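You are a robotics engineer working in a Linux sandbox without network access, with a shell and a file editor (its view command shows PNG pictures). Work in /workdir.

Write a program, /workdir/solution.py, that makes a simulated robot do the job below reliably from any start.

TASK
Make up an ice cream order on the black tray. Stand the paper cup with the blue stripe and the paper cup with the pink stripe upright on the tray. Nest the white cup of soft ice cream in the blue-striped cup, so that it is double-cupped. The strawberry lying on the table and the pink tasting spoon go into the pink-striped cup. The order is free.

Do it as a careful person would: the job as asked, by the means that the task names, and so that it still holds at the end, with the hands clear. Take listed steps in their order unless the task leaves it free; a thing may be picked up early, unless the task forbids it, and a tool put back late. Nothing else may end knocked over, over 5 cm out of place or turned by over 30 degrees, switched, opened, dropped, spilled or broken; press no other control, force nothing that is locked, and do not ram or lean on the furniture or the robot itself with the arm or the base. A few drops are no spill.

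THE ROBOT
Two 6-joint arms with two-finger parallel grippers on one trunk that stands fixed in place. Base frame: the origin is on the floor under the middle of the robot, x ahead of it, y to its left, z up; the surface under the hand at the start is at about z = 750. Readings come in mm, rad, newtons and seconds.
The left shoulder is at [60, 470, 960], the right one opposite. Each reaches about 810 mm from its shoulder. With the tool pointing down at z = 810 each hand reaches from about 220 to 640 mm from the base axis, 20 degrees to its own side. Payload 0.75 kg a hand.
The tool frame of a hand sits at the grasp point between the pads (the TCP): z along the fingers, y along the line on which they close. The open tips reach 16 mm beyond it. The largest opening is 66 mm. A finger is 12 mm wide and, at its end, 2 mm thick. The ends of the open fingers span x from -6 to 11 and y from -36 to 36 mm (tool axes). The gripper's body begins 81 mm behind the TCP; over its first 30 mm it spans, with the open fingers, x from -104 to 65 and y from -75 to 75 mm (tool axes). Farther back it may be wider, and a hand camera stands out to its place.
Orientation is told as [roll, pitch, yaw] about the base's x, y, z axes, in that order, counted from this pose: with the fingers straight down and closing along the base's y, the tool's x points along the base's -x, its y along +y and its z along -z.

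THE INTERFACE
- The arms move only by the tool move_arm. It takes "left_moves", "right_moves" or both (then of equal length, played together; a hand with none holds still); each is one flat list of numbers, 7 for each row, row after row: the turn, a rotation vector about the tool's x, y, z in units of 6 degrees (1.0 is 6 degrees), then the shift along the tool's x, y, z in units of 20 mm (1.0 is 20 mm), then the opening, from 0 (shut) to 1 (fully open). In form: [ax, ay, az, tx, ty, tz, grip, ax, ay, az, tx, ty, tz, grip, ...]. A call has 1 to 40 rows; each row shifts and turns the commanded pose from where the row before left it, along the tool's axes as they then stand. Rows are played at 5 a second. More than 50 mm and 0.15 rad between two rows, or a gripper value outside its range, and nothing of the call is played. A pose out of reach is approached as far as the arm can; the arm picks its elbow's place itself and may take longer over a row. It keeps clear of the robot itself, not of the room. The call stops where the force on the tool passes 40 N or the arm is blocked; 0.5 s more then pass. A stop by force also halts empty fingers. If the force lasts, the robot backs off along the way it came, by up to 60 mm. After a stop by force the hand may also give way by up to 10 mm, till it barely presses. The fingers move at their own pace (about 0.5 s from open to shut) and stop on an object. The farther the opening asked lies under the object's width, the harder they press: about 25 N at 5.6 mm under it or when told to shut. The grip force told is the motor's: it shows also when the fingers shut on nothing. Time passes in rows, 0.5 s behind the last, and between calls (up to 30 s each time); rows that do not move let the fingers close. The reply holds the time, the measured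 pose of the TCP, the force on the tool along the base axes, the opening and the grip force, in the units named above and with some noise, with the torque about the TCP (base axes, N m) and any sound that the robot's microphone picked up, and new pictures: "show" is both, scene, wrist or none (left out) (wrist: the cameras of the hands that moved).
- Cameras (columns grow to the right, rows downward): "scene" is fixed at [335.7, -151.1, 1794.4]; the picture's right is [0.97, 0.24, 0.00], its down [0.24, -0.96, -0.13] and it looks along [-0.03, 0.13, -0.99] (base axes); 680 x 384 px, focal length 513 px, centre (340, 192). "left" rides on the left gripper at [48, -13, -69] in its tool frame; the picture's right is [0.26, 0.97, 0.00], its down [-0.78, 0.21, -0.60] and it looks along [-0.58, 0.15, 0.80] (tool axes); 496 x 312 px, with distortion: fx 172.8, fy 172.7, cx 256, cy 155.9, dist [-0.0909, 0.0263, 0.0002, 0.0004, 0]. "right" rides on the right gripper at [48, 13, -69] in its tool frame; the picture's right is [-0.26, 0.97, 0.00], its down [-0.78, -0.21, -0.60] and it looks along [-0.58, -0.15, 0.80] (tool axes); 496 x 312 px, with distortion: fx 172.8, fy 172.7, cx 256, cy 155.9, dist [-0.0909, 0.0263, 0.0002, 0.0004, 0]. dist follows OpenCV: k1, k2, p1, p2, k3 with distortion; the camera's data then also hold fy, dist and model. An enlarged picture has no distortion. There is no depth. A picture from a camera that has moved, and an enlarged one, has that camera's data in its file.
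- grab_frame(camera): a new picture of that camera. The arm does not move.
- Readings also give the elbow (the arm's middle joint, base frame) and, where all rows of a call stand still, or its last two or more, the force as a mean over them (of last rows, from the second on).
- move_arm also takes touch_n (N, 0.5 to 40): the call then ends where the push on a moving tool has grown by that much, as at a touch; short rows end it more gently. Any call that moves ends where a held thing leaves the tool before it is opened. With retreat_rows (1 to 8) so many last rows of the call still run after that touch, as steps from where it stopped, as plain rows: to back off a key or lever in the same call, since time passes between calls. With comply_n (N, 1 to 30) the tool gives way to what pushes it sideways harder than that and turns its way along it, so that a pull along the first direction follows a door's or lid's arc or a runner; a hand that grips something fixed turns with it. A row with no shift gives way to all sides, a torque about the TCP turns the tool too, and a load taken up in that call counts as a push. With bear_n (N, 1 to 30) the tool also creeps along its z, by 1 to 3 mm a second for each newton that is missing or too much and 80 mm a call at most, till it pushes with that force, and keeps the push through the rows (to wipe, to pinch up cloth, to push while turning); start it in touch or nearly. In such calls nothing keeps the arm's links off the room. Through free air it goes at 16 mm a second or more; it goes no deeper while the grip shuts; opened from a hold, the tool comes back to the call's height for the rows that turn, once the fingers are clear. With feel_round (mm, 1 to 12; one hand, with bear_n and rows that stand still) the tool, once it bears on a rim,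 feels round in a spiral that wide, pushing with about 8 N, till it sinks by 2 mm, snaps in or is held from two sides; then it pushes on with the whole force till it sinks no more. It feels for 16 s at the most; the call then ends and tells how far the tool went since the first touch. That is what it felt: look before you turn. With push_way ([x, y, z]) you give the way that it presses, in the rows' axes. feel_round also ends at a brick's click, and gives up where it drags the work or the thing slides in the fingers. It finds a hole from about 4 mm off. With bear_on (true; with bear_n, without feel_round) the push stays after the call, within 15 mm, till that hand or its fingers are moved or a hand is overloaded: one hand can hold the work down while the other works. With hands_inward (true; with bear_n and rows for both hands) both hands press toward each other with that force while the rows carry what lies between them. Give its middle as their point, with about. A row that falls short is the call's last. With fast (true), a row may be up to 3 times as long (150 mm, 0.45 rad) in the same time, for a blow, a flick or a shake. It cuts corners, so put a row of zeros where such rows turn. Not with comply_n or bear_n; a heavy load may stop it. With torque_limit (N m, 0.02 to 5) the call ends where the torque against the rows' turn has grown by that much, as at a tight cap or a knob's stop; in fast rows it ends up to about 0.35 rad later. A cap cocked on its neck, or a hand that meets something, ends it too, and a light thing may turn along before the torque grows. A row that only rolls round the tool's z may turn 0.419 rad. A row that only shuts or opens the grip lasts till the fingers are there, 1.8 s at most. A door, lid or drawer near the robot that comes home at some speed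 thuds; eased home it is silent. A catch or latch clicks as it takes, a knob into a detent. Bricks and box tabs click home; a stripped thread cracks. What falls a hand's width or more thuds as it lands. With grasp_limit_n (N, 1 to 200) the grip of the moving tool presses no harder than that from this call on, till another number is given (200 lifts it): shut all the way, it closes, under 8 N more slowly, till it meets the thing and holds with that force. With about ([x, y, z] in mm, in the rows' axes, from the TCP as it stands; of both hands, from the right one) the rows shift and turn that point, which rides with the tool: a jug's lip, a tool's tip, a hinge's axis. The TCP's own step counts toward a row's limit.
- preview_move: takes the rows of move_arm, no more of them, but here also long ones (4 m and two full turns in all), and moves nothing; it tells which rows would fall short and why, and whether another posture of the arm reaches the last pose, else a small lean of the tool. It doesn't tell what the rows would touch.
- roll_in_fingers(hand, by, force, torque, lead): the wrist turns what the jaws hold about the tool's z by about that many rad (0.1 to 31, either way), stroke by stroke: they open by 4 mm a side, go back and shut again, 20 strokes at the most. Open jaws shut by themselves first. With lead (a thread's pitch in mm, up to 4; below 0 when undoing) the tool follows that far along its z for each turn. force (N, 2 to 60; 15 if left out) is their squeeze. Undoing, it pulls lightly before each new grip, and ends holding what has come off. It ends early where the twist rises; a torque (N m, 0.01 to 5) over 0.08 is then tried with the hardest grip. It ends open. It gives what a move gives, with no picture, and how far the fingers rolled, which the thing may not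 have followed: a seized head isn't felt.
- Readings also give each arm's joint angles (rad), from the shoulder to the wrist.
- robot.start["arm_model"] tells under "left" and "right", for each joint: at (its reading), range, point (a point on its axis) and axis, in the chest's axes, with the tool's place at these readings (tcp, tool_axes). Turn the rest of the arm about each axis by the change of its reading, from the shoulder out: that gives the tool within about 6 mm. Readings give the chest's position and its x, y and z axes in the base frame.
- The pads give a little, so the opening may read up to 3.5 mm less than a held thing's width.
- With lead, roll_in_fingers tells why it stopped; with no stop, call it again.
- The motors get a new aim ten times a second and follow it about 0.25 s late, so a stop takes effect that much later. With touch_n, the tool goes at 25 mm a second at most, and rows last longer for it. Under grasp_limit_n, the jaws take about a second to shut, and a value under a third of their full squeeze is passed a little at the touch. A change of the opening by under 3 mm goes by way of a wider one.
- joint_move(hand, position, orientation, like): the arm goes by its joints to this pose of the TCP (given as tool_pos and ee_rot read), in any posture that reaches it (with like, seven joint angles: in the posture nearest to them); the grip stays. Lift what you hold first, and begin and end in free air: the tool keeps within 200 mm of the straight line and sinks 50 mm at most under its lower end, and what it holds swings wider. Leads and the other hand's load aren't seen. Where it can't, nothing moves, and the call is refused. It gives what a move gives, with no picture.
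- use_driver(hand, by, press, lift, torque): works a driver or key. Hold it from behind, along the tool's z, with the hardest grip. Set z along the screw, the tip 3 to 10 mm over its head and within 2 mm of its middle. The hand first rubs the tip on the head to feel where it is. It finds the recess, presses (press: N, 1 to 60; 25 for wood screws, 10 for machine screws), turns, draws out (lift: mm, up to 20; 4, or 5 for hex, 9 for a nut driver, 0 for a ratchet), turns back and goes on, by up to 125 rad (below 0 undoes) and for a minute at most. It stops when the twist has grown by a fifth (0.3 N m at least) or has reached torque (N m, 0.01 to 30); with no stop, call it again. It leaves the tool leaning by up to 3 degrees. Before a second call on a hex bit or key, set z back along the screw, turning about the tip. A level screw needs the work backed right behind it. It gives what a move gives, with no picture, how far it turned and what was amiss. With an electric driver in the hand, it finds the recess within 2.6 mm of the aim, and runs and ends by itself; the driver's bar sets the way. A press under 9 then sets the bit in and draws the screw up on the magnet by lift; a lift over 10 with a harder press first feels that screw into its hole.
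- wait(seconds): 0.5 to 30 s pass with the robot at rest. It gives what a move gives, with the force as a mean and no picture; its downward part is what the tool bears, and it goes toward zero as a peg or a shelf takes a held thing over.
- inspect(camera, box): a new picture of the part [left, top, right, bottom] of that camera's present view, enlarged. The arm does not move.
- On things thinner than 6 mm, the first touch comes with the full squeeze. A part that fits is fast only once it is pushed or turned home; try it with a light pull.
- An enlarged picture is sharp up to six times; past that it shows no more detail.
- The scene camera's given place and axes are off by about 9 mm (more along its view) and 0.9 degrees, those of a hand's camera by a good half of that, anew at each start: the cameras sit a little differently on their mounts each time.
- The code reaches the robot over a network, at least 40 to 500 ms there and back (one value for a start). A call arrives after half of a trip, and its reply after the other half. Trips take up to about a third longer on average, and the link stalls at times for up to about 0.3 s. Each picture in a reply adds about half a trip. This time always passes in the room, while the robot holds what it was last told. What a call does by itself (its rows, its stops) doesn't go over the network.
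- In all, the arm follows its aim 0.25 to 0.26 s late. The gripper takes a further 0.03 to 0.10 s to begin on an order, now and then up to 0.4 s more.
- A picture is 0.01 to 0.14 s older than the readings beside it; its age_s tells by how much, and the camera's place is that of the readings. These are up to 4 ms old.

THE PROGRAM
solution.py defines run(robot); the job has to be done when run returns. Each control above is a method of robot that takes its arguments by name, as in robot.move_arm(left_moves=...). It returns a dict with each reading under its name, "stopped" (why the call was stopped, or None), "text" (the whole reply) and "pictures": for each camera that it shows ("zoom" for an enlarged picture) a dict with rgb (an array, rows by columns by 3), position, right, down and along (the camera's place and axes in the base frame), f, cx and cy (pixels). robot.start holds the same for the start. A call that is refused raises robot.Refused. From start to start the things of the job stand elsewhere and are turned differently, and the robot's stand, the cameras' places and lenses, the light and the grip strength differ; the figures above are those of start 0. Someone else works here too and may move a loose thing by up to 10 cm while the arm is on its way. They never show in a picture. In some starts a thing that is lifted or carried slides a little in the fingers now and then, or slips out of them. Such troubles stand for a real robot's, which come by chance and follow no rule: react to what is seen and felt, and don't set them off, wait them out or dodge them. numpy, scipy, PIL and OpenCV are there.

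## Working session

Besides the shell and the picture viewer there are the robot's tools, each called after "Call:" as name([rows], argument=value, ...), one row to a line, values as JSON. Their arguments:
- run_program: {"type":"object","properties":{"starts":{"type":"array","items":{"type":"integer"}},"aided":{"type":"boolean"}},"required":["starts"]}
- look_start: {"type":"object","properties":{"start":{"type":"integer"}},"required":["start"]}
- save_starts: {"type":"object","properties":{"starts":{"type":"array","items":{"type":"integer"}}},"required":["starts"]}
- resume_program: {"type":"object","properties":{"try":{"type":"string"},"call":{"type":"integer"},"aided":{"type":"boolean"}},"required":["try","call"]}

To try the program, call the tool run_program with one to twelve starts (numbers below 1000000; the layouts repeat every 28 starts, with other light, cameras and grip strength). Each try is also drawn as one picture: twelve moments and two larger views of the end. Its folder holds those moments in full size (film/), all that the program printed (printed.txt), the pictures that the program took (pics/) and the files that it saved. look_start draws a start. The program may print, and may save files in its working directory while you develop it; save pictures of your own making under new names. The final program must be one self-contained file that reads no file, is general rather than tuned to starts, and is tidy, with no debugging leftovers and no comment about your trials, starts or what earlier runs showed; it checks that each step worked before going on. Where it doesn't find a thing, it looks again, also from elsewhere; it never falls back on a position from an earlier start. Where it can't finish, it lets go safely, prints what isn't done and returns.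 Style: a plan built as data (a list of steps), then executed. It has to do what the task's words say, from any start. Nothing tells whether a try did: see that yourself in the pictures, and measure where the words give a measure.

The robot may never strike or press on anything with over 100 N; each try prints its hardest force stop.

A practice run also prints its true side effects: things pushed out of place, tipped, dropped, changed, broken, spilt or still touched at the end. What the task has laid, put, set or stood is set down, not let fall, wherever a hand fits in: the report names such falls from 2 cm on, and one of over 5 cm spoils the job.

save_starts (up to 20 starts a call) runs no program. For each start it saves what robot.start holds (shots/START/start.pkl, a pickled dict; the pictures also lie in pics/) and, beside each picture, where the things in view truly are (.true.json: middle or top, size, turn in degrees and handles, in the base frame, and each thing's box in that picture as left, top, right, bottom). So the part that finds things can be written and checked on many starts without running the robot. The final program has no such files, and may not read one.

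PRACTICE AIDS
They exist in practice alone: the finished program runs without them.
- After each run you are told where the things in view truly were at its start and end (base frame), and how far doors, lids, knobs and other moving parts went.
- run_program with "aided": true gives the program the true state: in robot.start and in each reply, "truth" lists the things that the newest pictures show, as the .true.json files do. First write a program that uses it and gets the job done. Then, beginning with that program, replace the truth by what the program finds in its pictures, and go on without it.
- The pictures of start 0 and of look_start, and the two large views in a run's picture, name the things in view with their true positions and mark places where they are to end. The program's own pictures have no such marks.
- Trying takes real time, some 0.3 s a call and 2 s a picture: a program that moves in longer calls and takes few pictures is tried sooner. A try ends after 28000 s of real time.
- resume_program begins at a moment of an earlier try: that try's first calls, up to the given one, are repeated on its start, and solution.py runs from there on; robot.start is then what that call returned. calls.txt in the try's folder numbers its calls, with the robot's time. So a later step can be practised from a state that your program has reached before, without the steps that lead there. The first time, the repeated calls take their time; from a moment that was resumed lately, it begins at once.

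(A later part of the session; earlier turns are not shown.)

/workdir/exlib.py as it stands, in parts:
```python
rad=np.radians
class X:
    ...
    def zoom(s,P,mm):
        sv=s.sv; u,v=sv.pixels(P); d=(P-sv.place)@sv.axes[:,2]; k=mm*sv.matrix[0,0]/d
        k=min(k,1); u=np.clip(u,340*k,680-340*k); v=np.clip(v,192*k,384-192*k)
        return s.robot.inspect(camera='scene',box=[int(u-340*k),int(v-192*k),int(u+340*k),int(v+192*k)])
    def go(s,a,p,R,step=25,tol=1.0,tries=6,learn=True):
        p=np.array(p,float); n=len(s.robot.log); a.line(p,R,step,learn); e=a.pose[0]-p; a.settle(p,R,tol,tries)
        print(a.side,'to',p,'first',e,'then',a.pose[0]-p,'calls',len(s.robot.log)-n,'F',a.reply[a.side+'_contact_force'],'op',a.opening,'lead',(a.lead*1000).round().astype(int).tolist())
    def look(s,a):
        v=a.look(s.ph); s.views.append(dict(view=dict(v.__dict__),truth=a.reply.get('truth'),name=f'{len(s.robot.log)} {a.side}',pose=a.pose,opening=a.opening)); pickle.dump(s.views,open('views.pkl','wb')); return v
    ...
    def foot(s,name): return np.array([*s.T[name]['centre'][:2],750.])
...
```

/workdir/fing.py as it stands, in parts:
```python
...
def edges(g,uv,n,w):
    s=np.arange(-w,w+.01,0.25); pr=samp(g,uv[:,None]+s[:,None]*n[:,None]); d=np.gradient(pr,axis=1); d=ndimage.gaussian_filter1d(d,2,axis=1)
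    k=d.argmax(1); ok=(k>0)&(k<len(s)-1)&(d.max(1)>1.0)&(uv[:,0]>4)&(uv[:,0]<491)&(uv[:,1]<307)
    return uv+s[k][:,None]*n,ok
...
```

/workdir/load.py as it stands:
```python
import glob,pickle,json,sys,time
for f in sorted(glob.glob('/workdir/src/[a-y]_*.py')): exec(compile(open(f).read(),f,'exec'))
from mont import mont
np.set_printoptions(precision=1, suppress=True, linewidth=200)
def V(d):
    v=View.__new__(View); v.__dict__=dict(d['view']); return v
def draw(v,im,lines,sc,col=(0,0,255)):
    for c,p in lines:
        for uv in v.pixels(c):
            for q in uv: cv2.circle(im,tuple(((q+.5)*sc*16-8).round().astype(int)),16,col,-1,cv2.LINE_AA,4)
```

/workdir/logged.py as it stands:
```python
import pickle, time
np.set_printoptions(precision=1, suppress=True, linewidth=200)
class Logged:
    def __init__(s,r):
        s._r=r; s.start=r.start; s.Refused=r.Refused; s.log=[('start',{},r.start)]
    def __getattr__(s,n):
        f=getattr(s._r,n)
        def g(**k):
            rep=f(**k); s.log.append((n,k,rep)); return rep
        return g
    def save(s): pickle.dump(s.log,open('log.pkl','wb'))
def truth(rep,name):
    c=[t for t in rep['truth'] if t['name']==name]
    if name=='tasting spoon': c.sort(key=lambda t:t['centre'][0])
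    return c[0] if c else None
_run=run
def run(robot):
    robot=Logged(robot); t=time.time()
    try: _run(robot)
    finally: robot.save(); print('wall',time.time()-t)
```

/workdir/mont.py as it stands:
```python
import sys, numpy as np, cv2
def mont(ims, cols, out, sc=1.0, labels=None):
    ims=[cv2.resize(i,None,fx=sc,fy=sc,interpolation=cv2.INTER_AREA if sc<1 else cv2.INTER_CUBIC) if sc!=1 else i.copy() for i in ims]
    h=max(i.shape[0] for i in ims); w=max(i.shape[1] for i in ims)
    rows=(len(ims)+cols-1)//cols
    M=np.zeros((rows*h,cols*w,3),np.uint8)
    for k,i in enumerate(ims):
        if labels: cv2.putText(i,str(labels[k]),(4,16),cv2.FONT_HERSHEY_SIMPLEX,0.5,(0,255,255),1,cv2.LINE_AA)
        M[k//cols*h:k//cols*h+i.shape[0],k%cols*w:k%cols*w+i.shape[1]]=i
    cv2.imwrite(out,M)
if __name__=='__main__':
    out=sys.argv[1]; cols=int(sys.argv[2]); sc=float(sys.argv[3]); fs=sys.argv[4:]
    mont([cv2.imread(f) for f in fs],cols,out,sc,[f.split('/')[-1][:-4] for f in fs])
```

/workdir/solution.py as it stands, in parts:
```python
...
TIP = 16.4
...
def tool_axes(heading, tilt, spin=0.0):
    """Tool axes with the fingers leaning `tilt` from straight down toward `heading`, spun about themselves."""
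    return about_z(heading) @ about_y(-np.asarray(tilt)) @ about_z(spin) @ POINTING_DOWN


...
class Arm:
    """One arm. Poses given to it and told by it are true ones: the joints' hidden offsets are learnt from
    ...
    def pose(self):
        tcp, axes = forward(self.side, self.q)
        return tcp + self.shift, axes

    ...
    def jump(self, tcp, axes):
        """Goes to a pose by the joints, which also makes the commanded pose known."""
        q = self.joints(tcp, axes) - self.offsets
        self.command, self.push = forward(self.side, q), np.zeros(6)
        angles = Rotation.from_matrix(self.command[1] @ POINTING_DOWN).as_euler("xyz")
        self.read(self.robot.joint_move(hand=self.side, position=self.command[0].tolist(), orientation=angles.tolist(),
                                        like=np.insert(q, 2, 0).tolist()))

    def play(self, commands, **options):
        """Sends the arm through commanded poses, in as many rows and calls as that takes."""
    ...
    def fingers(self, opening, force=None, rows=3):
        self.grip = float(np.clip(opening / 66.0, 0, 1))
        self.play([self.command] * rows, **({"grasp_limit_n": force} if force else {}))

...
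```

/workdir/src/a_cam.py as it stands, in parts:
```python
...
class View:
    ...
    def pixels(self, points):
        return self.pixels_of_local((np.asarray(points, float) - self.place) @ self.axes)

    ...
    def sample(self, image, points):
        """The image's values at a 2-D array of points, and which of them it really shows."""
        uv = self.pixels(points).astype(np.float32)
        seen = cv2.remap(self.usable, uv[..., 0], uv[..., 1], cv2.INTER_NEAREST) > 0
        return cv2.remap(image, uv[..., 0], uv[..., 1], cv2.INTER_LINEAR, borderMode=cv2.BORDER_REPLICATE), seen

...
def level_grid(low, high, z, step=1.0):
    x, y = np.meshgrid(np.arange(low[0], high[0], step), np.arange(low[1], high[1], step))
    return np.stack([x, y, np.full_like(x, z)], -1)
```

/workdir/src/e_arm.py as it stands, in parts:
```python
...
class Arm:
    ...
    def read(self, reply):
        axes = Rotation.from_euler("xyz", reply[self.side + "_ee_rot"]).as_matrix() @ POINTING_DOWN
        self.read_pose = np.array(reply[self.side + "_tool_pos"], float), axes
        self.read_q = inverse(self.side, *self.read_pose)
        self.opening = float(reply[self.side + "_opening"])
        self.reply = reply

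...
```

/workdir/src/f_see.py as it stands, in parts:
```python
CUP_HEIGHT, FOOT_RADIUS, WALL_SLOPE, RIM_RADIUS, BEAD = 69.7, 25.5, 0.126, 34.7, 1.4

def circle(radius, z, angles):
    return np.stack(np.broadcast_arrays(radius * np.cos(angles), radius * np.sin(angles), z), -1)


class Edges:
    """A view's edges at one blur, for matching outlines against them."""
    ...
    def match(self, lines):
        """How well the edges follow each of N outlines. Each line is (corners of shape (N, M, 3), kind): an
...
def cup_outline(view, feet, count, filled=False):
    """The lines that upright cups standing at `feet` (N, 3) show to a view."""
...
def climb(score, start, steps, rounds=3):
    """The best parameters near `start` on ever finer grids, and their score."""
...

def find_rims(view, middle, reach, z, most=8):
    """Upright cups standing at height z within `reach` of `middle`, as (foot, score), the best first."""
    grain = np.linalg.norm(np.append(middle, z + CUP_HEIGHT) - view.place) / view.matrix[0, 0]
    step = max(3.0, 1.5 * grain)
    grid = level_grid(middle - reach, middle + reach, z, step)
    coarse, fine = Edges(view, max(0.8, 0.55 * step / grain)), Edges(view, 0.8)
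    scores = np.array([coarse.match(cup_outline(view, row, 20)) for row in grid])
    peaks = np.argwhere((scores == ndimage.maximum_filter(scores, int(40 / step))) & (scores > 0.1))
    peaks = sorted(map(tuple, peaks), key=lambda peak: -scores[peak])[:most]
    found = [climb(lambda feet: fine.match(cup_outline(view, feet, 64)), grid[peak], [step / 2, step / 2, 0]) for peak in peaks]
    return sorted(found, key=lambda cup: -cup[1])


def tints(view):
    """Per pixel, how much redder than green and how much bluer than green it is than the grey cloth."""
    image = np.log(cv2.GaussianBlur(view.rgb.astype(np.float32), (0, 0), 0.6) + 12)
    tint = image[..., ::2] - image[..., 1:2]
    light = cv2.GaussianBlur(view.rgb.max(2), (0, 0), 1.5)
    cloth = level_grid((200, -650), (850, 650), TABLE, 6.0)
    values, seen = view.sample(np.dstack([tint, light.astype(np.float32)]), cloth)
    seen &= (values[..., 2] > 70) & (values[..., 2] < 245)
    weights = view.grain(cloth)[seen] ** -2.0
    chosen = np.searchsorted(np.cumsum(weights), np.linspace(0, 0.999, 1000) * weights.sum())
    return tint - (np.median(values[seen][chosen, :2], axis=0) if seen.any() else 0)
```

View /workdir/w/m1.png

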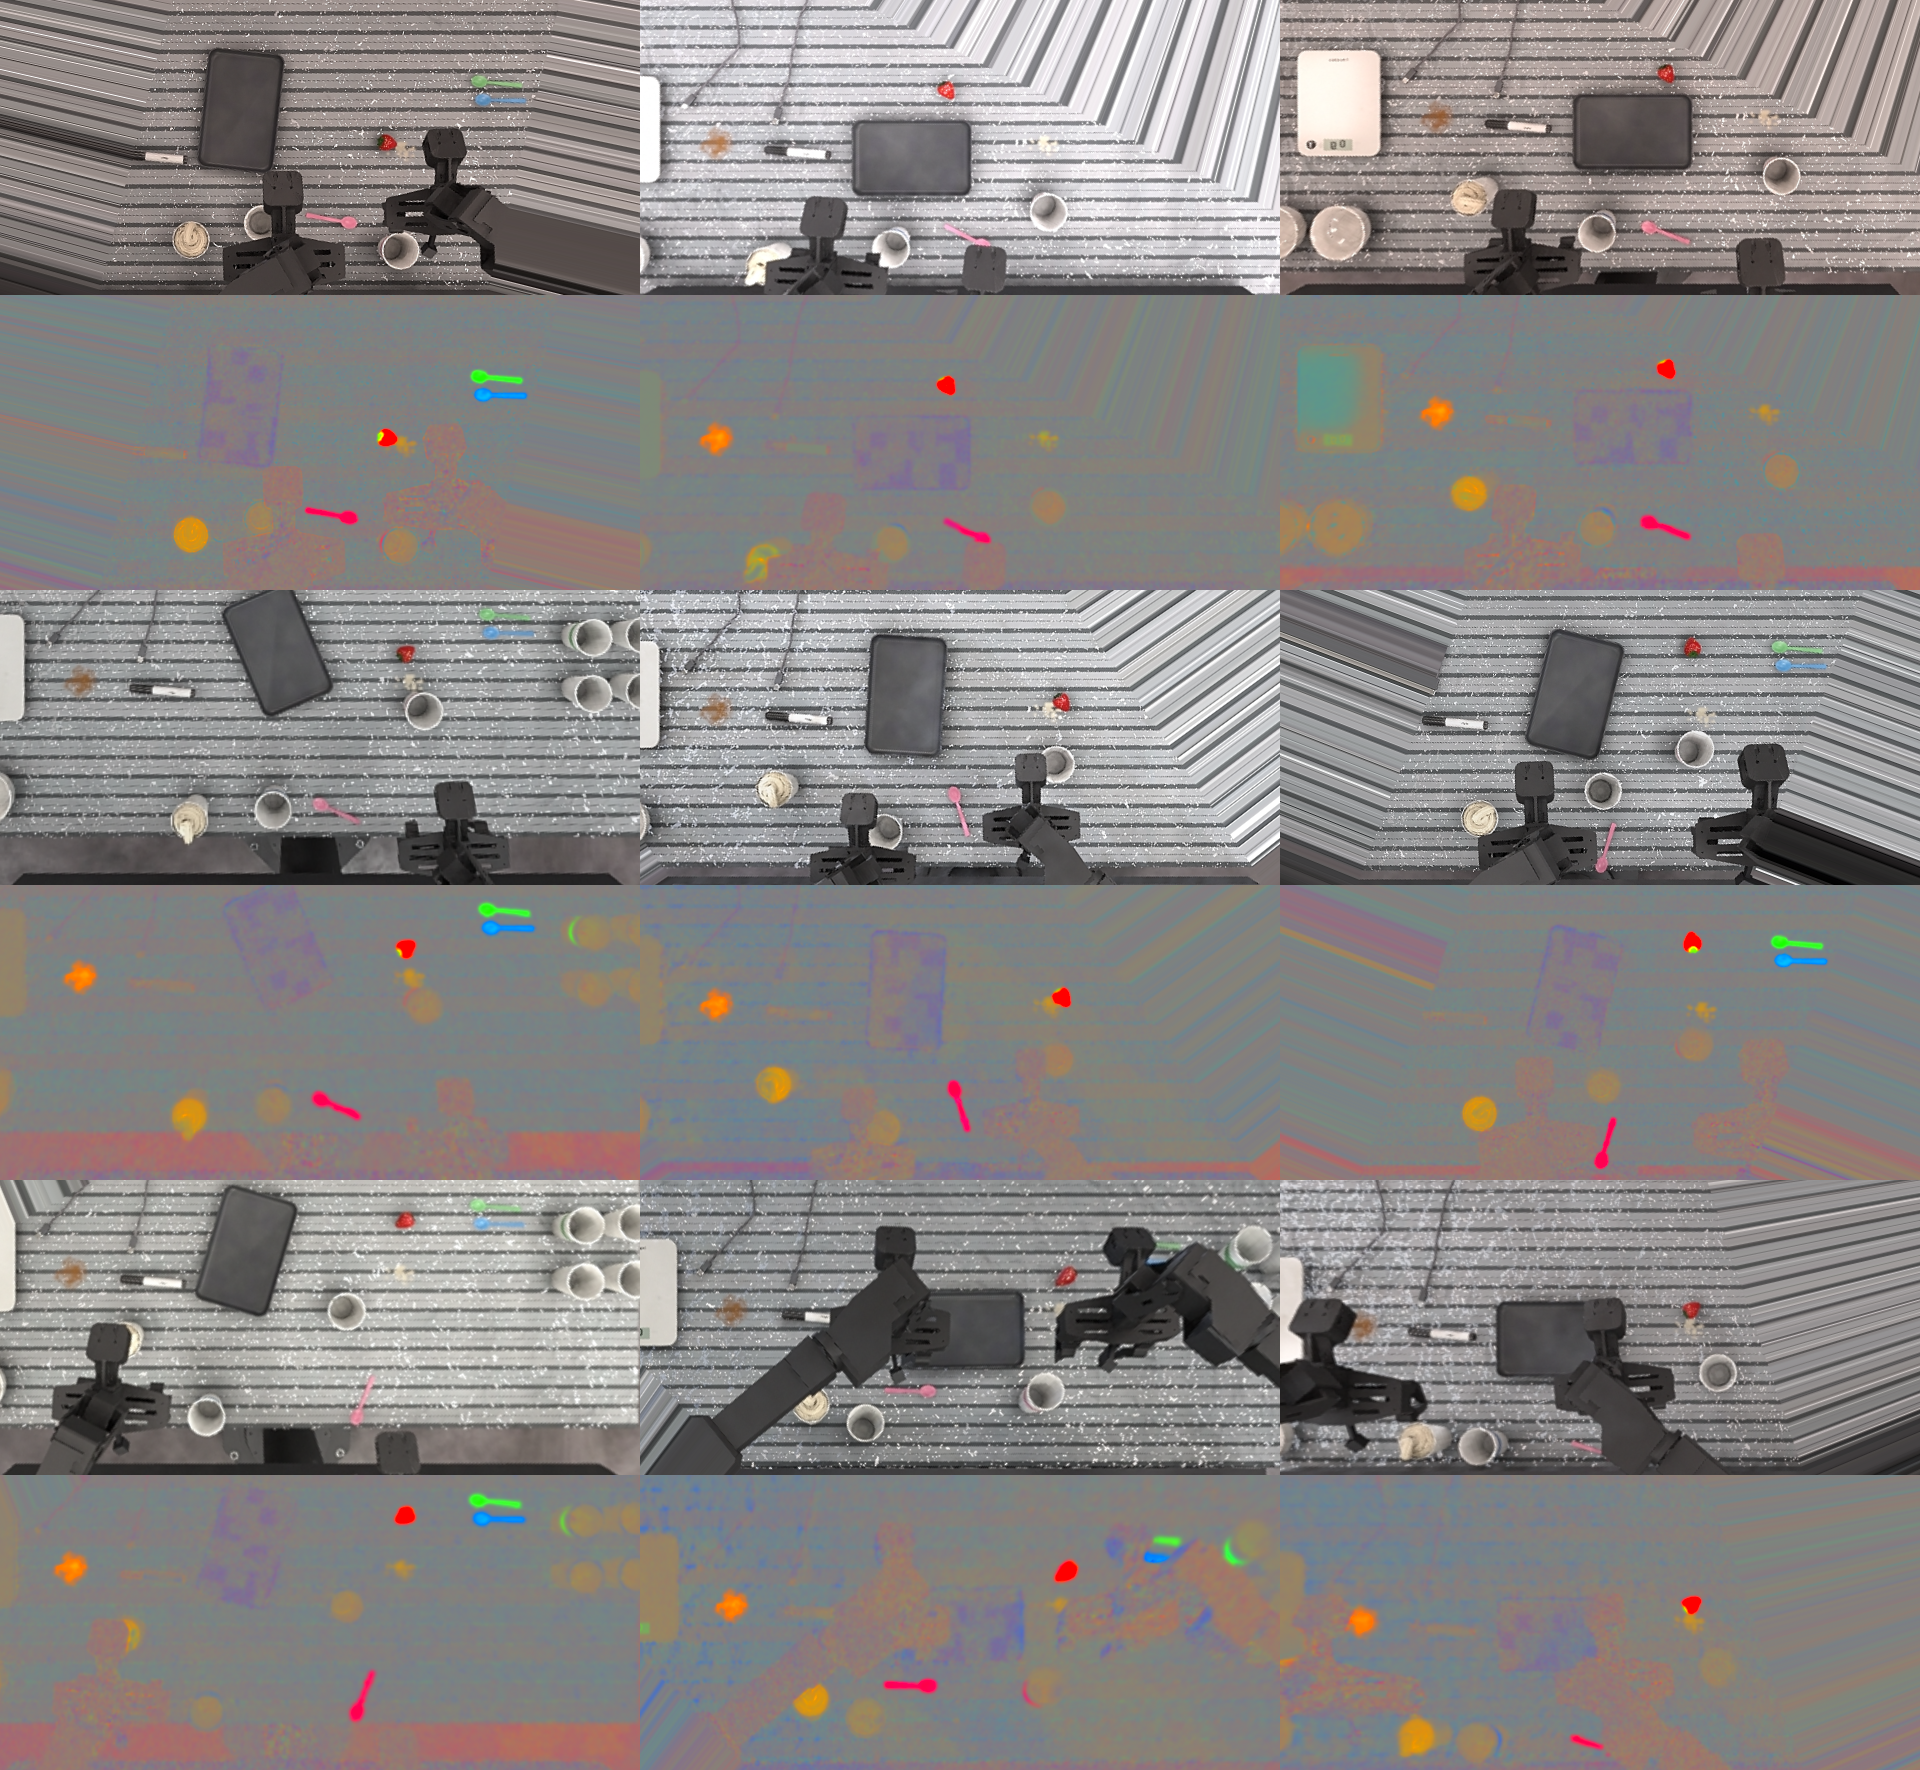

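```bash
cd /workdir && python3 - <<'E'
s=open('src/f_see.py').read()
a=s.index('def find_rims'); b=s.index('def tints')
s=s[:a]+s[b:]+'''

def share_of(view, image, points):
    """For each row of points (N, M, 3), the image's mean over those that the view shows."""
    values, seen = view.sample(image, points)
    return (values * seen).sum(1) / np.maximum(seen.sum(1), 0.6 * points.shape[1])


SWIRL = np.vstack([circle(radius, z, np.linspace(0, 2 * np.pi, count, endpoint=False))
                   for radius, z, count in ((25, 75, 10), (16, 84, 6), (6, 93, 3))])


def find_cups(view, middle, reach, z, filled):
    """Upright cups, empty or full of ice cream, that stand at height z within `reach` of `middle`:
    (foot, score) pairs, the best first."""
    tint = tints(view)
    cream = np.clip((-tint[..., 1] - 0.06) / 0.06, 0, 1) * (tint[..., 0] < 0.19) * (view.rgb.max(2) > 80)
    cream = cream.astype(np.float32)
    grain = np.linalg.norm(np.append(middle, z + CUP_HEIGHT) - view.place) / view.matrix[0, 0]
    step = max(3.0, 1.5 * grain)
    grid = level_grid(middle - reach, middle + reach, z, step)
    coarse, fine = Edges(view, np.clip(0.55 * step / grain, 0.8, 2.5)), Edges(view, 0.9)

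    def score(edges, feet, count):
        creamy = share_of(view, cream, feet[:, None] + SWIRL)
        outline = edges.match(cup_outline(view, feet, count, filled))
        return outline + 0.5 * np.minimum(creamy - 0.3, 0.5) if filled else outline - np.maximum(creamy - 0.4, 0)

    scores = np.array([score(coarse, row, 20) for row in grid])
    peaks = np.argwhere((scores == ndimage.maximum_filter(scores, int(30 / step))) & (scores > 0.15))
    found = [climb(lambda feet: score(fine, feet, 64), grid[peak], [step / 2, step / 2, 0.8 * (grain < 1.5)])
             for peak in sorted(map(tuple, peaks), key=lambda peak: -scores[peak])[:10]]
    found.sort(key=lambda cup: -cup[1])
    return [cup for k, cup in enumerate(found) if all(np.linalg.norm(cup[0] - other[0]) > 60 for other in found[:k])]
'''
open('src/f_see.py','w').write(s)
E
cat > t.py <<'E'
from load import *
S=pickle.load(open('w/scene.pkl','rb'))
for i,d in enumerate(S):
    v=V(d); F=find_cups(v,np.array([430.,0]),np.array([260,500]),750,True)
    t=[t for t in d['truth'] if 'white' in t['name']]
    print(i,[(round(float(s),2),(f[:2]-t[0]['centre'][:2]).astype(int).tolist()) for f,s in F[:3]])
H=pickle.load(open('w/hand.pkl','rb'))+pickle.load(open('runs/006_start5/views.pkl','rb'))[:4]
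for d in H:
    v=V(d)
    for t in d['truth']:
        if 'cup' not in t['name']: continue
        f=np.array([*t['centre'][:2],750.]); c=f+[0,0,50]; uv=v.pixels(c)
        if not(40<uv[0]<456 and 5<uv[1]<200) or np.linalg.norm(c-v.place)>260 or (c-v.place)@v.axes[:,2]<30: continue
        t0=time.time(); F=find_cups(v,f[:2],120,750,'white' in t['name'])
        print(d['name'],t['name'],round(time.time()-t0,2),[(round(float(s),2),(p-f).round(1).tolist()) for p,s in F[:2]])
E
python3 t.py
```

```text
0 [(0.76, [-2, 1]), (0.65, [-22, 412]), (0.25, [194, 505])]
1 [(0.68, [61, 506]), (0.62, [-54, 179]), (0.47, [-3, -1])]
2 [(0.56, [91, 372]), (0.47, [-11, -7]), (0.47, [-109, 138])]
3 [(0.62, [102, 552]), (0.56, [32, 244]), (0.38, [-1, -6])]
4 [(0.69, [3, -6]), (0.57, [-12, 137]), (0.56, [162, 422])]
5 [(0.68, [78, 544]), (0.66, [-50, 187]), (0.6, [9, 1])]
6 [(0.73, [43, 619]), (0.64, [6, 16]), (0.64, [-68, 258])]
7 [(0.76, [0, -1]), (0.72, [111, 313]), (0.65, [-110, -32])]
8 [(0.8, [0, 6]), (0.61, [137, 507]), (0.53, [6, 204])]
9 [(0.73, [-1, 12]), (0.63, [213, 472]), (0.57, [19, 176])]
10 [(0.56, [5, 10]), (0.41, [48, 557]), (0.22, [-31, 163])]
11 [(0.68, [-136, 135]), (0.54, [134, 447]), (0.29, [94, -200])]
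12 [(0.77, [0, 4]), (0.65, [-163, 170]), (0.52, [-81, 463])]
13 [(0.57, [-7, 0]), (0.4, [54, 431]), (0.28, [145, 637])]
14 [(0.74, [51, 232]), (0.66, [133, 413]), (0.53, [8, -13])]
15 [(0.68, [-146, 161]), (0.68, [58, 435]), (0.27, [1, -2])]
16 [(0.63, [59, 456]), (0.63, [2, 0]), (0.39, [-86, 223])]
17 [(0.74, [-2, 338]), (0.7, [0, -4]), (0.61, [-112, -19])]
18 [(0.78, [-5, -6]), (0.64, [182, 452]), (0.46, [-11, 122])]
19 [(0.66, [-1, 4]), (0.65, [284, 748]), (0.63, [-58, 116])]
20 [(0.72, [86, 315]), (0.42, [-49, 220]), (0.37, [-1, -7])]
21 [(0.72, [-36, 103]), (0.64, [24, 455]), (0.6, [1, -2])]
22 [(0.83, [-15, -1]), (0.72, [-17, 222]), (0.56, [-32, 422])]
23 [(0.78, [-6, -7]), (0.62, [120, 436]), (0.56, [-30, 210])]
24 [(0.74, [137, 585]), (0.68, [5, -5]), (0.55, [-6, 115])]
25 [(0.6, [126, 544]), (0.57, [-5, 2]), (0.18, [280, 624])]
26 [(0.71, [2, 0]), (0.67, [131, 488]), (0.62, [40, 195])]
27 [(0.77, [3, 2]), (0.69, [-4, 179]), (0.49, [151, 456])]
004_start0 13 left pink striped paper cup 0.54 [(0.9, [-1.9, 1.5, 3.7]), (0.25, [62.4, -70.5, -0.8])]
004_start0 14 left pink striped paper cup 0.54 [(0.79, [-1.9, 2.3, 3.7]), (0.24, [10.7, 71.7, -0.2])]
004_start0 32 right blue striped paper cup 0.53 [(0.86, [-1.9, 6.9, 3.0]), (0.25, [103.1, 57.5, 3.7])]
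004_start0 33 right blue striped paper cup 0.55 [(0.84, [-2.1, 6.6, 3.7]), (0.28, [99.9, -123.7, 2.4])]
004_start0 39 right small white ice cream cup 0.36 [(0.89, [-1.7, 5.2, 3.5]), (0.2, [25.7, 105.8, -1.0])]
004_start0 40 right small white ice cream cup 0.48 [(0.75, [7.3, 35.6, 1.1]), (0.34, [3.0, -28.0, 1.5])]
004_start0 41 right small white ice cream cup 0.44 [(0.86, [25.5, 94.0, -1.9]), (0.08, [-114.0, -15.0, -0.9])]
004_start0 42 right small white ice cream cup 0.29 [(0.26, [-1.5, 12.4, -0.2]), (0.08, [106.7, -92.1, -0.8])]
004_start1 13 left pink striped paper cup 0.56 [(0.79, [-3.0, -3.6, 2.1]), (0.23, [12.0, 61.0, 3.7])]
004_start1 14 left pink striped paper cup 0.54 [(0.83, [-3.2, -3.2, 3.7]), (0.25, [9.6, 72.1, -3.7])]
004_start1 23 left pink striped paper cup 0.54 [(0.71, [-3.0, -0.9, 1.0]), (0.24, [-88.7, -82.5, -3.7])]
004_start1 32 right blue striped paper cup 0.54 [(0.87, [-3.0, -3.8, 3.5]), (0.26, [34.4, -58.0, 2.9])]
004_start1 32 right small white ice cream cup 0.28 [(0.9, [-2.1, -4.6, 1.3])]
004_start1 33 right blue striped paper cup 0.55 [(0.77, [-3.6, -4.1, 3.7]), (0.22, [15.0, -64.7, -2.7])]
004_start1 39 right small white ice cream cup 0.42 [(1.0, [-3.0, -2.7, 3.2]), (0.03, [106.5, 39.0, -0.8])]
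004_start1 40 right small white ice cream cup 0.55 [(0.94, [-3.2, -1.9, 3.7])]
004_start1 41 right small white ice cream cup 0.53 [(0.87, [-0.6, 21.2, 3.2]), (0.77, [-10.9, 115.7, -0.8])]
004_start1 42 right small white ice cream cup 0.27 [(0.24, [-2.8, 2.0, -0.1])]
005_start5 3 right small white ice cream cup 0.26 [(0.61, [6.4, -4.7, -3.7])]
005_start5 37 right small white ice cream cup 0.26 [(0.48, [0.0, -3.4, -1.8])]
005_start5 51 right small white ice cream cup 0.32 [(0.99, [11.4, 0.5, 3.1])]
005_start5 59 right small white ice cream cup 0.5 [(0.35, [9.6, -22.3, -0.4]), (0.22, [108.0, -74.4, 0.5])]
7 right small white ice cream cup 0.32 [(0.44, [0.0, 1.7, -0.9]), (0.06, [45.0, 60.7, -2.0])]
10 right blue striped paper cup 0.52 [(0.8, [12.2, 0.6, 1.8]), (0.28, [111.7, 94.6, 3.7])]
10 right small white ice cream cup 0.43 [(0.86, [10.9, -0.4, 3.7]), (0.24, [81.1, -60.4, 3.7])]
14 right small white ice cream cup 0.53 [(0.51, [19.0, 9.6, -3.4]), (0.1, [-18.0, 102.9, 2.1])]
19 right small white ice cream cup 0.37 [(0.59, [9.0, 27.4, -0.7]), (0.49, [15.2, 106.4, -0.4])]
```

```bash
cd /workdir && cat > t.py <<'E'
import load
from load import *
from scipy.optimize import minimize
H=pickle.load(open('w/hand.pkl','rb'))+pickle.load(open('runs/006_start5/views.pkl','rb'))[:2]
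C=[]
for d in H:
    v=V(d)
    for t in d['truth']:
        if 'cup' not in t['name']: continue
        f=np.array([*t['centre'][:2],750.]); c=f+[0,0,50]; uv=v.pixels(c)
        if not(40<uv[0]<456 and 25<uv[1]<200) or np.linalg.norm(c-v.place)>260 or (c-v.place)@v.axes[:,2]<30 or v.place[2]<850: continue
        fl='white' in t['name']; F=find_cups(v,f[:2],30,750,fl)
        if F and F[0][1]>0.65: C.append((d['name'],v,Edges(v,1.0),F[0][0],fl))
def sc(g,verbose=False):
    load.CUP_HEIGHT,load.RIM_RADIUS,load.FOOT_RADIUS,top,load.BEAD=g; load.WALL_SLOPE=(top-g[2])/g[0]
    tot=0
    for n,v,E,p,fl in C:
        p=p.copy(); p[2]=750
        q,s=climb(lambda F:E.match(cup_outline(v,F,48,fl)),p,[1,1,0.7 if verbose else 0]); tot+=s
        if verbose: print(n,fl,q[2],s)
    return -tot/len(C)
r=minimize(sc,[72.5,34.8,25.5,34.3,1.4],method='Nelder-Mead',options=dict(maxfev=250,initial_simplex=np.array([72.5,34.8,25.5,34.3,1.4])+np.vstack([np.zeros(5),np.diag([1.5,.6,1,.6,.3])])))
print(r.x.round(2).tolist(),r.fun); sc(r.x,True)
E
time python3 t.py
```

```text
[72.24, 35.27, 23.97, 35.24, 1.15] -0.7960150241851807
004_start0 13 left False 749.216 0.9102929
004_start0 14 left False 750.616 0.84448534
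004_start0 32 right False 746.948 0.8652889
004_start0 33 right False 750.448 0.860094
004_start0 39 right True 751.512 0.69603103
004_start1 13 left False 747.004 0.7943304
004_start1 14 left False 750.0840000000001 0.8642262
004_start1 23 left False 747.424 0.73510146
004_start1 32 right False 748.488 0.885871
004_start1 32 right True 750.1400000000001 0.73604995
004_start1 33 right False 750.364 0.84330547
004_start1 39 right True 750.56 0.80236936
005_start5 51 right True 750.812 0.75913817
10 right False 748.2359999999999 0.823942
10 right True 750.336 0.6916274
real	0m22.884s
user	0m22.560s
sys	0m0.272s
```

```bash
cd /workdir && python3 - <<'E'
s=open('src/f_see.py').read()
s=s.replace('69.7, 25.5, 0.126, 34.7, 1.4','72.2, 24.2, 0.15, 35.2, 1.2')
s=s.replace('''        outline = edges.match(cup_outline(view, feet, count, filled))
        return outline + 0.5 * np.minimum(creamy - 0.3, 0.5) if filled else outline - np.maximum(creamy - 0.4, 0)
''','''        outline = edges.match(cup_outline(view, feet, count, filled)) - 0.002 * (feet[:, 2] - z) ** 2
        return (outline + 0.25) * np.minimum(creamy / 0.7, 1) if filled else outline - np.maximum(creamy - 0.4, 0)
''').replace('((25, 75, 10), (16, 84, 6), (6, 93, 3))','((25, 77, 10), (16, 85, 6), (6, 93, 3))')
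open('src/f_see.py','w').write(s)
E
cat > t.py <<'E'
from load import *
S=pickle.load(open('w/scene.pkl','rb'))
for i,d in enumerate(S):
    v=V(d); F=find_cups(v,np.array([430.,0]),np.array([260,600]),750,True)
    t=[t for t in d['truth'] if 'white' in t['name']]
    print(i,[(round(float(s),2),(f[:2]-t[0]['centre'][:2]).astype(int).tolist()) for f,s in F[:3]])
E
python3 t.py
cat >> exlib.py <<'E'
def tr(a,names,note=''):
    print('  ',note,'tcp',a.pose[0],'op',a.opening,a.reply[a.side+'_gripper_force'],'F',a.reply[a.side+'_contact_force'],[(t['name'][:5],t['centre'],t['tilt'],t['yaw']) for t in a.reply['truth'] if any(n in t['name'] for n in names.split(','))])
E
cat > ex4.py <<'E'
def run(robot):
    x=X(robot); A=x.R
    w=x.foot('small white ice cream cup'); b=x.foot('blue striped paper cup')
    x.go(A,[380,-300,950],tool_axes(rad(40),0),30,3); v=x.look(A); 
    x.go(A,b+[-40,-40,160],tool_axes(rad(45),0),30,3); v=x.look(A); b1,s=find_cups(v,b[:2],120,750,False)[0]; print('blue',b1,s)
    h=rad(65); t=rad(55); R=tool_axes(h,t); f=np.array([np.cos(h),np.sin(h),0])
    def tip(c,s,d): return c+s*f+[0,0,71-d]-R@[2.6,0,TIP]
    x.go(A,tip(w,-70,-100),R,25,3)
    for k in range(4):
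        x.go(A,tip(w,-60,-45),R,20,3); v=x.look(A); w1,s=find_cups(v,w[:2],120,750,True)[0]; print('white',w1,s); tr(A,'white')
        d=np.linalg.norm(w1-w); w=w1
        if d<5: break
    x.go(A,tip(w,-45,15),R,10,2)
    for u in (-20,-14):
        x.go(A,tip(w,u,15),R,5,0.8); tr(A,'white')
    A.fingers(0,12,6); tr(A,'white','closed')
    x.go(A,tip(w,-14,15-90),R,8,2); tr(A,'white'); x.look(A)
    A.read(robot.wait(seconds=10)); tr(A,'white')
    b1[2]=w[2]
    x.go(A,tip(b1,-14,15-90),R,15,1); x.zoom(A.pose[0],0.6); x.look(A)
    for up in (50,30,22,18,14,10):
        x.go(A,tip(b1,-14,15-up),R,4,1,1,False); tr(A,'white,blue',up)
    A.fingers(66); tr(A,'white,blue','open')
    x.go(A,tip(b1,-50,-20),R,4,2,2); tr(A,'white,blue'); x.look(A)
E
cat src/[a-f]_*.py exlib.py ex4.py logged.py > solution.py
```

```text
0 [(0.83, [-2, 2]), (0.24, [294, 559])]
1 [(0.5, [-3, -1]), (0.18, [177, -169]), (0.18, [307, 627])]
2 [(0.45, [-11, -5]), (0.24, [144, -202]), (0.18, [278, 608])]
3 [(0.34, [2, -5]), (0.2, [240, -97])]
4 [(0.71, [2, -5]), (0.21, [309, 640]), (0.2, [198, -188])]
5 [(0.64, [10, 2]), (0.21, [273, 641]), (0.16, [140, -162])]
6 [(0.65, [7, 17]), (0.2, [162, -54])]
7 [(0.77, [1, 0]), (0.18, [191, -338])]
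8 [(0.82, [0, 7]), (0.23, [235, -222]), (0.2, [368, 595])]
9 [(0.74, [0, 13]), (0.18, [272, -200])]
10 [(0.52, [6, 10]), (0.16, [145, -113])]
11 [(0.27, [93, -199]), (0.21, [225, 617])]
12 [(0.84, [0, 5])]
13 [(0.56, [-6, 0]), (0.23, [259, 631])]
14 [(0.69, [-2, -9]), (0.24, [320, 571])]
15 [(0.19, [131, -104]), (0.15, [250, 690])]
16 [(0.66, [2, 0]), (0.19, [309, 651])]
17 [(0.72, [1, -2]), (0.19, [147, -338])]
18 [(0.78, [-3, -4]), (0.22, [211, -197]), (0.19, [329, 608])]
19 [(0.71, [0, 4]), (0.2, [328, 545])]
20 [(0.37, [-1, -7]), (0.21, [341, 615]), (0.19, [341, 675])]
21 [(0.63, [1, -3]), (0.24, [290, 674])]
22 [(0.9, [-15, -1]), (0.23, [190, 550])]
23 [(0.83, [-5, -7]), (0.19, [326, 654])]
24 [(0.68, [5, -4]), (0.2, [223, -96])]
25 [(0.63, [-6, 3]), (0.22, [282, 618]), (0.16, [245, 782])]
26 [(0.73, [3, 1]), (0.19, [361, 626])]
27 [(0.78, [3, 3]), (0.16, [335, 641]), (0.16, [227, -204])]
```

Call:
run_program(starts=[5], aided=true)

```text
start 5: the program crashed; ended at 43 s after 25 calls; force stops 0; side effects: served cup tipped; picture: runs/007_start5/film.png
truly, at the start (base frame, mm): blue striped paper cup middle [290.0, -112.0, 786.0], turned -124.0 degrees; serving tray middle [497.0, -92.0, 758.0], turned -104.0 degrees; small white ice cream cup middle [351.0, -297.0, 804.0], turned -80.0 degrees; pink striped paper cup middle [420.0, 245.0, 786.0], turned 86.0 degrees; strawberry middle [509.0, 219.0, 765.0], turned -117.0 degrees; tasting spoon middle [321.0, 75.0, 752.0], turned -100.0 degrees; tasting spoon middle [571.0, 403.0, 752.0], turned -89.0 degrees; tasting spoon middle [607.0, 395.0, 752.0], turned -85.0 degrees; marker pen middle [450.0, -320.0, 759.0], turned -85.0 degrees; paper cup middle [455.0, 540.0, 786.0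], turned -40.0 degrees
truly, at the end (base frame, mm): blue striped paper cup middle [290.0, -112.0, 786.0], turned -124.0 degrees; serving tray middle [497.0, -92.0, 758.0], turned -104.0 degrees; small white ice cream cup middle [365.0, -246.0, 781.0], turned -31.0 degrees; pink striped paper cup middle [420.0, 245.0, 786.0], turned 86.0 degrees; strawberry middle [509.0, 219.0, 765.0], turned -117.0 degrees; tasting spoon middle [321.0, 75.0, 752.0], turned -100.0 degrees; marker pen middle [450.0, -320.0, 759.0], turned -85.0 degrees; data lead plug middle [528.0, -365.0, 753.0], turned -165.0 degrees; paper cup middle [455.0, 540.0, 786.0], turned -40.0 degrees; data lead plug middle [556.0, -552.0, 753.0], turned -140.0 degrees; paper cup middle [460.0, 640.0, 786.0], turned -90.0 degrees; sundae bowl middle [240.0, -670.0, 773.0], turned -90.0 degrees; green striped paper cup middle [565.0, 540.0, 786.0], turned 160.0 degrees; paper cup middle [570.0, 640.0, 786.0], turned 110.0 degrees; kitchen scale middle [500.0, -690.0, 759.0], turned -90.0 degrees; tasting spoon middle [571.0, 403.0, 752.0], turned -89.0 degrees
truly, parts that move: kitchen scale tare button slides from 0 (shut) to 2 (open) mm: -0 at the start, -0 to -0 on the way, -0 at the end
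 [('small', [351.0, -297.0, 804.0], 0, -80.0)]
right to [ 332.6 -361.6  877.9] first [-0.2  0.1 -0.7] then [-0.2  0.1 -0.7] calls 1 F [-11.2, 0.8, 3.9] op 66.1 lead [[-5, -28, -11, -3, -4, -7], [4, 0, 5, 8, 5, -1]]
right look: corr [-0.2  0.1 -0.3] 0.11 offs [ 0.3  0.1  0.1 -0.9 -0.4  2.9] [10.7  0.   0.6] (np.int64(132), 152)
white [ 362.8 -296.   750.3] 1.0601996169533998
    tcp [ 332.9 -361.4  877. ] op 66.1 0.0 F [-8.8, 1.0, 4.6] [('small', [351.0, -297.0, 804.0], 0, -80.0)]
right to [ 338.7 -347.6  817.8] first [-0.  0. -0.] then [-0.  0. -0.] calls 1 F [-8.1, -0.1, 7.7] op 66.1 lead [[-5, -28, -11, -3, -4, -2], [3, 1, 5, 6, 5, -1]]
right to [ 349.3 -325.   817.8] first [ 0.8 -0.6 -1.4] then [ 0.2  0.1 -0. ] calls 6 F [-9.9, 2.6, 7.3] op 66.1 lead [[-5, -28, -9, -3, -5, -2], [5, -3, 5, 8, 5, -1]]
    tcp [ 349.5 -324.9  817.8] op 66.1 0.0 F [-9.9, 2.6, 7.3] [('small', [351.0, -297.0, 804.0], 0, -80.0)]
right to [ 351.8 -319.6  817.8] first [-1.1 -0.2 -1.7] then [-0.  -0.6 -0.4] calls 2 F [-5.3, 2.1, -5.1] op 66.1 lead [[-5, -28, -9, -3, -2, -2], [4, -3, 5, 6, 5, -1]]
    tcp [ 351.8 -320.1  817.4] op 66.1 0.1 F [-5.3, 2.1, -5.1] [('small', [351.0, -297.0, 804.0], 0, -80.0)]
   closed tcp [ 352.2 -320.2  817.7] op 59.5 11.1 F [-6.0, 1.1, -1.0] [('small', [352.0, -296.0, 804.0], 0, -82.0)]
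wall 71.51485204696655
Traceback (most recent call last):
  File "solution.py", line 582, in run
    try: _run(robot)
         ~~~~^^^^^^^
  File "solution.py", line 556, in run
    x.go(A,tip(w,-14,15-90),R,8,2); tr(A,'white'); x.look(A)
    ~~~~^^^^^^^^^^^^^^^^^^^^^^^^^^
  File "solution.py", line 524, in go
    p=np.array(p,float); n=len(s.robot.log); a.line(p,R,step,learn); e=a.pose[0]-p; a.settle(p,R,tol,tries)
                                             ~~~~~~^^^^^^^^^^^^^^^^
  File "solution.py", line 337, in line
    self.follow(path, learn)
    ~~~~~~~~~~~^^^^^^^^^^^^^
  File "solution.py", line 321, in follow
    self.play(commands)
    ~~~~~~~~~^^^^^^^^^^
  File "solution.py", line 309, in play
    raise Trouble(f"the {self.side} arm stopped short: {self.reply['stopped'] or 'out of reach'}")
<run_path>.Trouble: the right arm stopped short: stopped in row 5 (right hand): the held thing left the tool; the commanded pose is now the measured one
```

```bash
cd /workdir && tail -n +17 runs/007_start5/printed.txt | sed 's/ lead .*//' | cut -c1-230
```

```text
right_elbow: [131.8, -348.1, 12
right to [ 380. -300.  950.] first [-2.3 -1.1 -2.5] then [ 1.5  1.3 -0.4] calls 2 F [-14.5, -6.2, -3.6] op 66.1
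right mount [ 46.6  11.2 -74.6] 0.984375
right look: corr [11.1 -2.5  0.1] 2.34 offs [-0.2  0.2 -0.2 -0.6 -0.1  2.3] [8.3 0.  0.1] (np.int64(522), 543)
right to [ 250. -152.  910.] first [ 1.3  0.3 -1.8] then [ 1.3  0.3 -1.8] calls 1 F [-6.3, -12.4, -0.9] op 66.1
right mount [ 46.6  11.  -74.5] 1.0
right look: corr [-0.1 -0.4  1.4] 0.12 offs [-0.2  0.  -0.2 -0.6  0.2  2.3] [8.8 0.  0.6] (np.int64(373), 397)
blue [ 302.  -111.4  749. ] 0.8171180064337464
right to [ 316.4 -371.3  932.5] first [ 2.6 -0.1  2.4] then [ 1.6 -0.8  0.9] calls 2 F [4.3, 1.0, 5.5] op 66.1
right to [ 320.6 -362.2  877.5] first [ 0.8 -0.6  0.5] then [ 0.8 -0.6  0.5] calls 1 F [3.5, -3.1, 6.9] op 66.1
right look: corr [-1.4  1.5 -2.6] 1.02 offs [ 0.3  0.1  0.1 -0.8 -0.5  2.9] [10.9  0.   1.2] (np.int64(135), 157)
white [ 363.  -296.4  750.4] 1.0617821497713016
    tcp [ 319.  -361.2  874.7] op 66.1 0.1 F [3.6, -3.2, 6.4] [('small', [351.0, -297.0, 804.0], 0, -80.0)]
right to [ 332.6 -361.6  877.9] first [-0.2  0.1 -0.7] then [-0.2  0.1 -0.7] calls 1 F [-11.2, 0.8, 3.9] op 66.1
right look: corr [-0.2  0.1 -0.3] 0.11 offs [ 0.3  0.1  0.1 -0.9 -0.4  2.9] [10.7  0.   0.6] (np.int64(132), 152)
white [ 362.8 -296.   750.3] 1.0601996169533998
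    tcp [ 332.9 -361.4  877. ] op 66.1 0.0 F [-8.8, 1.0, 4.6] [('small', [351.0, -297.0, 804.0], 0, -80.0)]
right to [ 338.7 -347.6  817.8] first [-0.  0. -0.] then [-0.  0. -0.] calls 1 F [-8.1, -0.1, 7.7] op 66.1
right to [ 349.3 -325.   817.8] first [ 0.8 -0.6 -1.4] then [ 0.2  0.1 -0. ] calls 6 F [-9.9, 2.6, 7.3] op 66.1
    tcp [ 349.5 -324.9  817.8] op 66.1 0.0 F [-9.9, 2.6, 7.3] [('small', [351.0, -297.0, 804.0], 0, -80.0)]
right to [ 351.8 -319.6  817.8] first [-1.1 -0.2 -1.7] then [-0.  -0.6 -0.4] calls 2 F [-5.3, 2.1, -5.1] op 66.1
    tcp [ 351.8 -320.1  817.4] op 66.1 0.1 F [-5.3, 2.1, -5.1] [('small', [351.0, -297.0, 804.0], 0, -80.0)]
   closed tcp [ 352.2 -320.2  817.7] op 59.5 11.1 F [-6.0, 1.1, -1.0] [('small', [352.0, -296.0, 804.0], 0, -82.0)]
wall 71.51485204696655
Traceback (most recent call last):
  File "solution.py", line 582, in run
    try: _run(robot)
         ~~~~^^^^^^^
  File "solution.py", line 556, in run
    x.go(A,tip(w,-14,15-90),R,8,2); tr(A,'white'); x.look(A)
    ~~~~^^^^^^^^^^^^^^^^^^^^^^^^^^
  File "solution.py", line 524, in go
    p=np.array(p,float); n=len(s.robot.log); a.line(p,R,step,learn); e=a.pose[0]-p; a.settle(p,R,tol,tries)
                                             ~~~~~~^^^^^^^^^^^^^^^^
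  File "solution.py", line 337, in line
    self.follow(path, learn)
    ~~~~~~~~~~~^^^^^^^^^^^^^
  File "solution.py", line 321, in follow
    self.play(commands)
    ~~~~~~~~~^^^^^^^^^^
  File "solution.py", line 309, in play
    raise Trouble(f"the {self.side} arm stopped short: {self.reply['stopped'] or 'out of reach'}")
<run_path>.Trouble: the right arm stopped short: stopped in row 5 (right hand): the held thing left the tool; the commanded pose is now the measured one
```

```bash
cd /workdir && cut -c1-120 runs/007_start5/calls.txt; cat > state.py <<'E'
# prints the arm state at a logged call, by replaying the log
import pickle,sys
V=pickle.load(open(sys.argv[1]+'/views.pkl','rb'))
for v in V: print(v['name'],v['pose'][0])
L=pickle.load(open(sys.argv[1]+'/log.pkl','rb'))
for i,(n,k,r) in enumerate(L[-3:]): print(n,r['text'][:1500] if i==2 else '',[ (t['centre'],t['tilt']) for t in r['truth'] if 'white' in t['name']])
E
python3 state.py runs/007_start5
```

```text
1 1.8 s joint_move
2 4.1 s joint_move
3 4.4 s grab_frame
4 7.5 s move_arm
5 8.7 s move_arm
6 9.6 s move_arm
7 13.4 s move_arm
8 14.4 s move_arm
9 19.7 s move_arm
10 20.8 s move_arm
11 22.1 s move_arm
12 23.1 s move_arm
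13 25.6 s move_arm
14 26.5 s move_arm
15 30.0 s move_arm
16 31.8 s move_arm
17 32.8 s move_arm
18 33.7 s move_arm
19 34.7 s move_arm
20 35.7 s move_arm
21 36.8 s move_arm
22 38.0 s move_arm
23 39.0 s move_arm
24 41.1 s move_arm
25 42.8 s move_arm
7 right [ 393.0080599  -300.96440932  950.16346411]
9 right [ 250.89473253 -151.30907226  909.62166336]
13 right [ 319.01139919 -361.19151216  874.71122463]
15 right [ 332.91777753 -361.40180004  876.95058123]
move_arm  [([351.0, -297.0, 804.0], 0)]
move_arm  [([352.0, -296.0, 804.0], 0)]
move_arm clock: 42.8
left_tool_pos: [300.5, 500.0, 1044.9]
left_ee_rot: [0.0, 0.016, -0.003]
left_contact_force: [3.1, 0.6, 3.5]
left_ft_torque: [-0.09, 0.39, 0.01]
left_opening: 65.9
left_gripper_force: 0.1
left_joint angles: [-0.124, -0.374, 0.0, 1.998, -0.002, 1.534, -0.127]
left_elbow: [7.3, 460.0, 1263.3]
right_tool_pos: [346.1, -322.4, 839.9]
right_ee_rot: [-0.096, -0.965, 1.23]
right_contact_force: [-1.3, -0.6, 6.0]
right_ft_torque: [-0.37, 0.1, 0.0]
right_opening: 38.8
right_gripper_force: 0.0
right_joint angles: [0.0, 0.222, 0.0, 2.616, 1.806, 0.862, -2.848]
right_elbow: [183.8, -468.3, 1240.8]
right joints allow a turn about the tool's z of: [5.76, -0.175]
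chest position: [0.0, 0.0, 960.0]
chest axes: [[1.0, 0.0, 0.0], [0.0, 1.0, 0.0], [0.0, 0.0, 1.0]]
stopped in row 5 (right hand): the held thing left the tool; the commanded pose is now the measured one [([365.0, -246.0, 781.0], 82)]
```

```bash
cd /workdir && cat >> exlib.py <<'E'
def resumed(robot,side,offs,shift,mount,ph=None):
    A=Arm(robot,side); A.offsets=rad(offs); A.shift=np.array(shift,float); A.mount=np.array(mount,float),A.mount[1]; A.sightings=[]
    x=X.__new__(X); x.robot=robot; x.views=[]; x.ph=ph
    A.jump(*A.pose); return x,A
E
cat > ex5.py <<'E'
def run(robot):
    x,A=resumed(robot,'right',[0.3,0.1,0.1,-0.9,-0.4,2.9],[10.7,0,0.6],[46.6,11,-74.5])
    A.lead=np.array([[-5, -28, -11, -3, -4, -4], [4, 1, 5, 6, 5, 2]])/1000
    w=np.array([362.8,-296,750.3]); b=np.array([302,-111.2,750.3])
    h=rad(65); t=rad(55); R=tool_axes(h,t); f=np.array([np.cos(h),np.sin(h),0])
    def tip(c,s,d): return c+s*f+[0,0,71-d]-R@[2.6,0,TIP]
    D=22
    x.go(A,tip(w,-45,D),R,10,2)
    for u in (-10,-5,0):
        x.go(A,tip(w,u,D),R,5,1,2); tr(A,'white')
    A.fingers(0,6,8); tr(A,'white','closed')
    A.fingers(0,12,4); tr(A,'white','closed')
    for up in (5,10,20,40,90):
        x.go(A,tip(w,0,D-up),R,5,2,1); tr(A,'white',up)
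    A.read(robot.wait(seconds=10)); tr(A,'white')
    x.go(A,tip(b,0,D-90),R,15,1); tr(A,'white,blue')
    for up in (60,45,36,32,29):
        x.go(A,tip(b,0,D-up),R,4,1,1,False); tr(A,'white,blue',up)
    A.fingers(66); tr(A,'white,blue','open')
    A.fingers(66); tr(A,'white,blue','open')
    for u in (-3,-6,-10,-15,-25,-45):
        x.go(A,tip(b,u,D-29),R,2,2,0); tr(A,'white,blue',u)
    A.play([A.command],show='both')
E
cat src/[a-f]_*.py exlib.py ex5.py logged.py > solution.py
```

```text
(no output)
```

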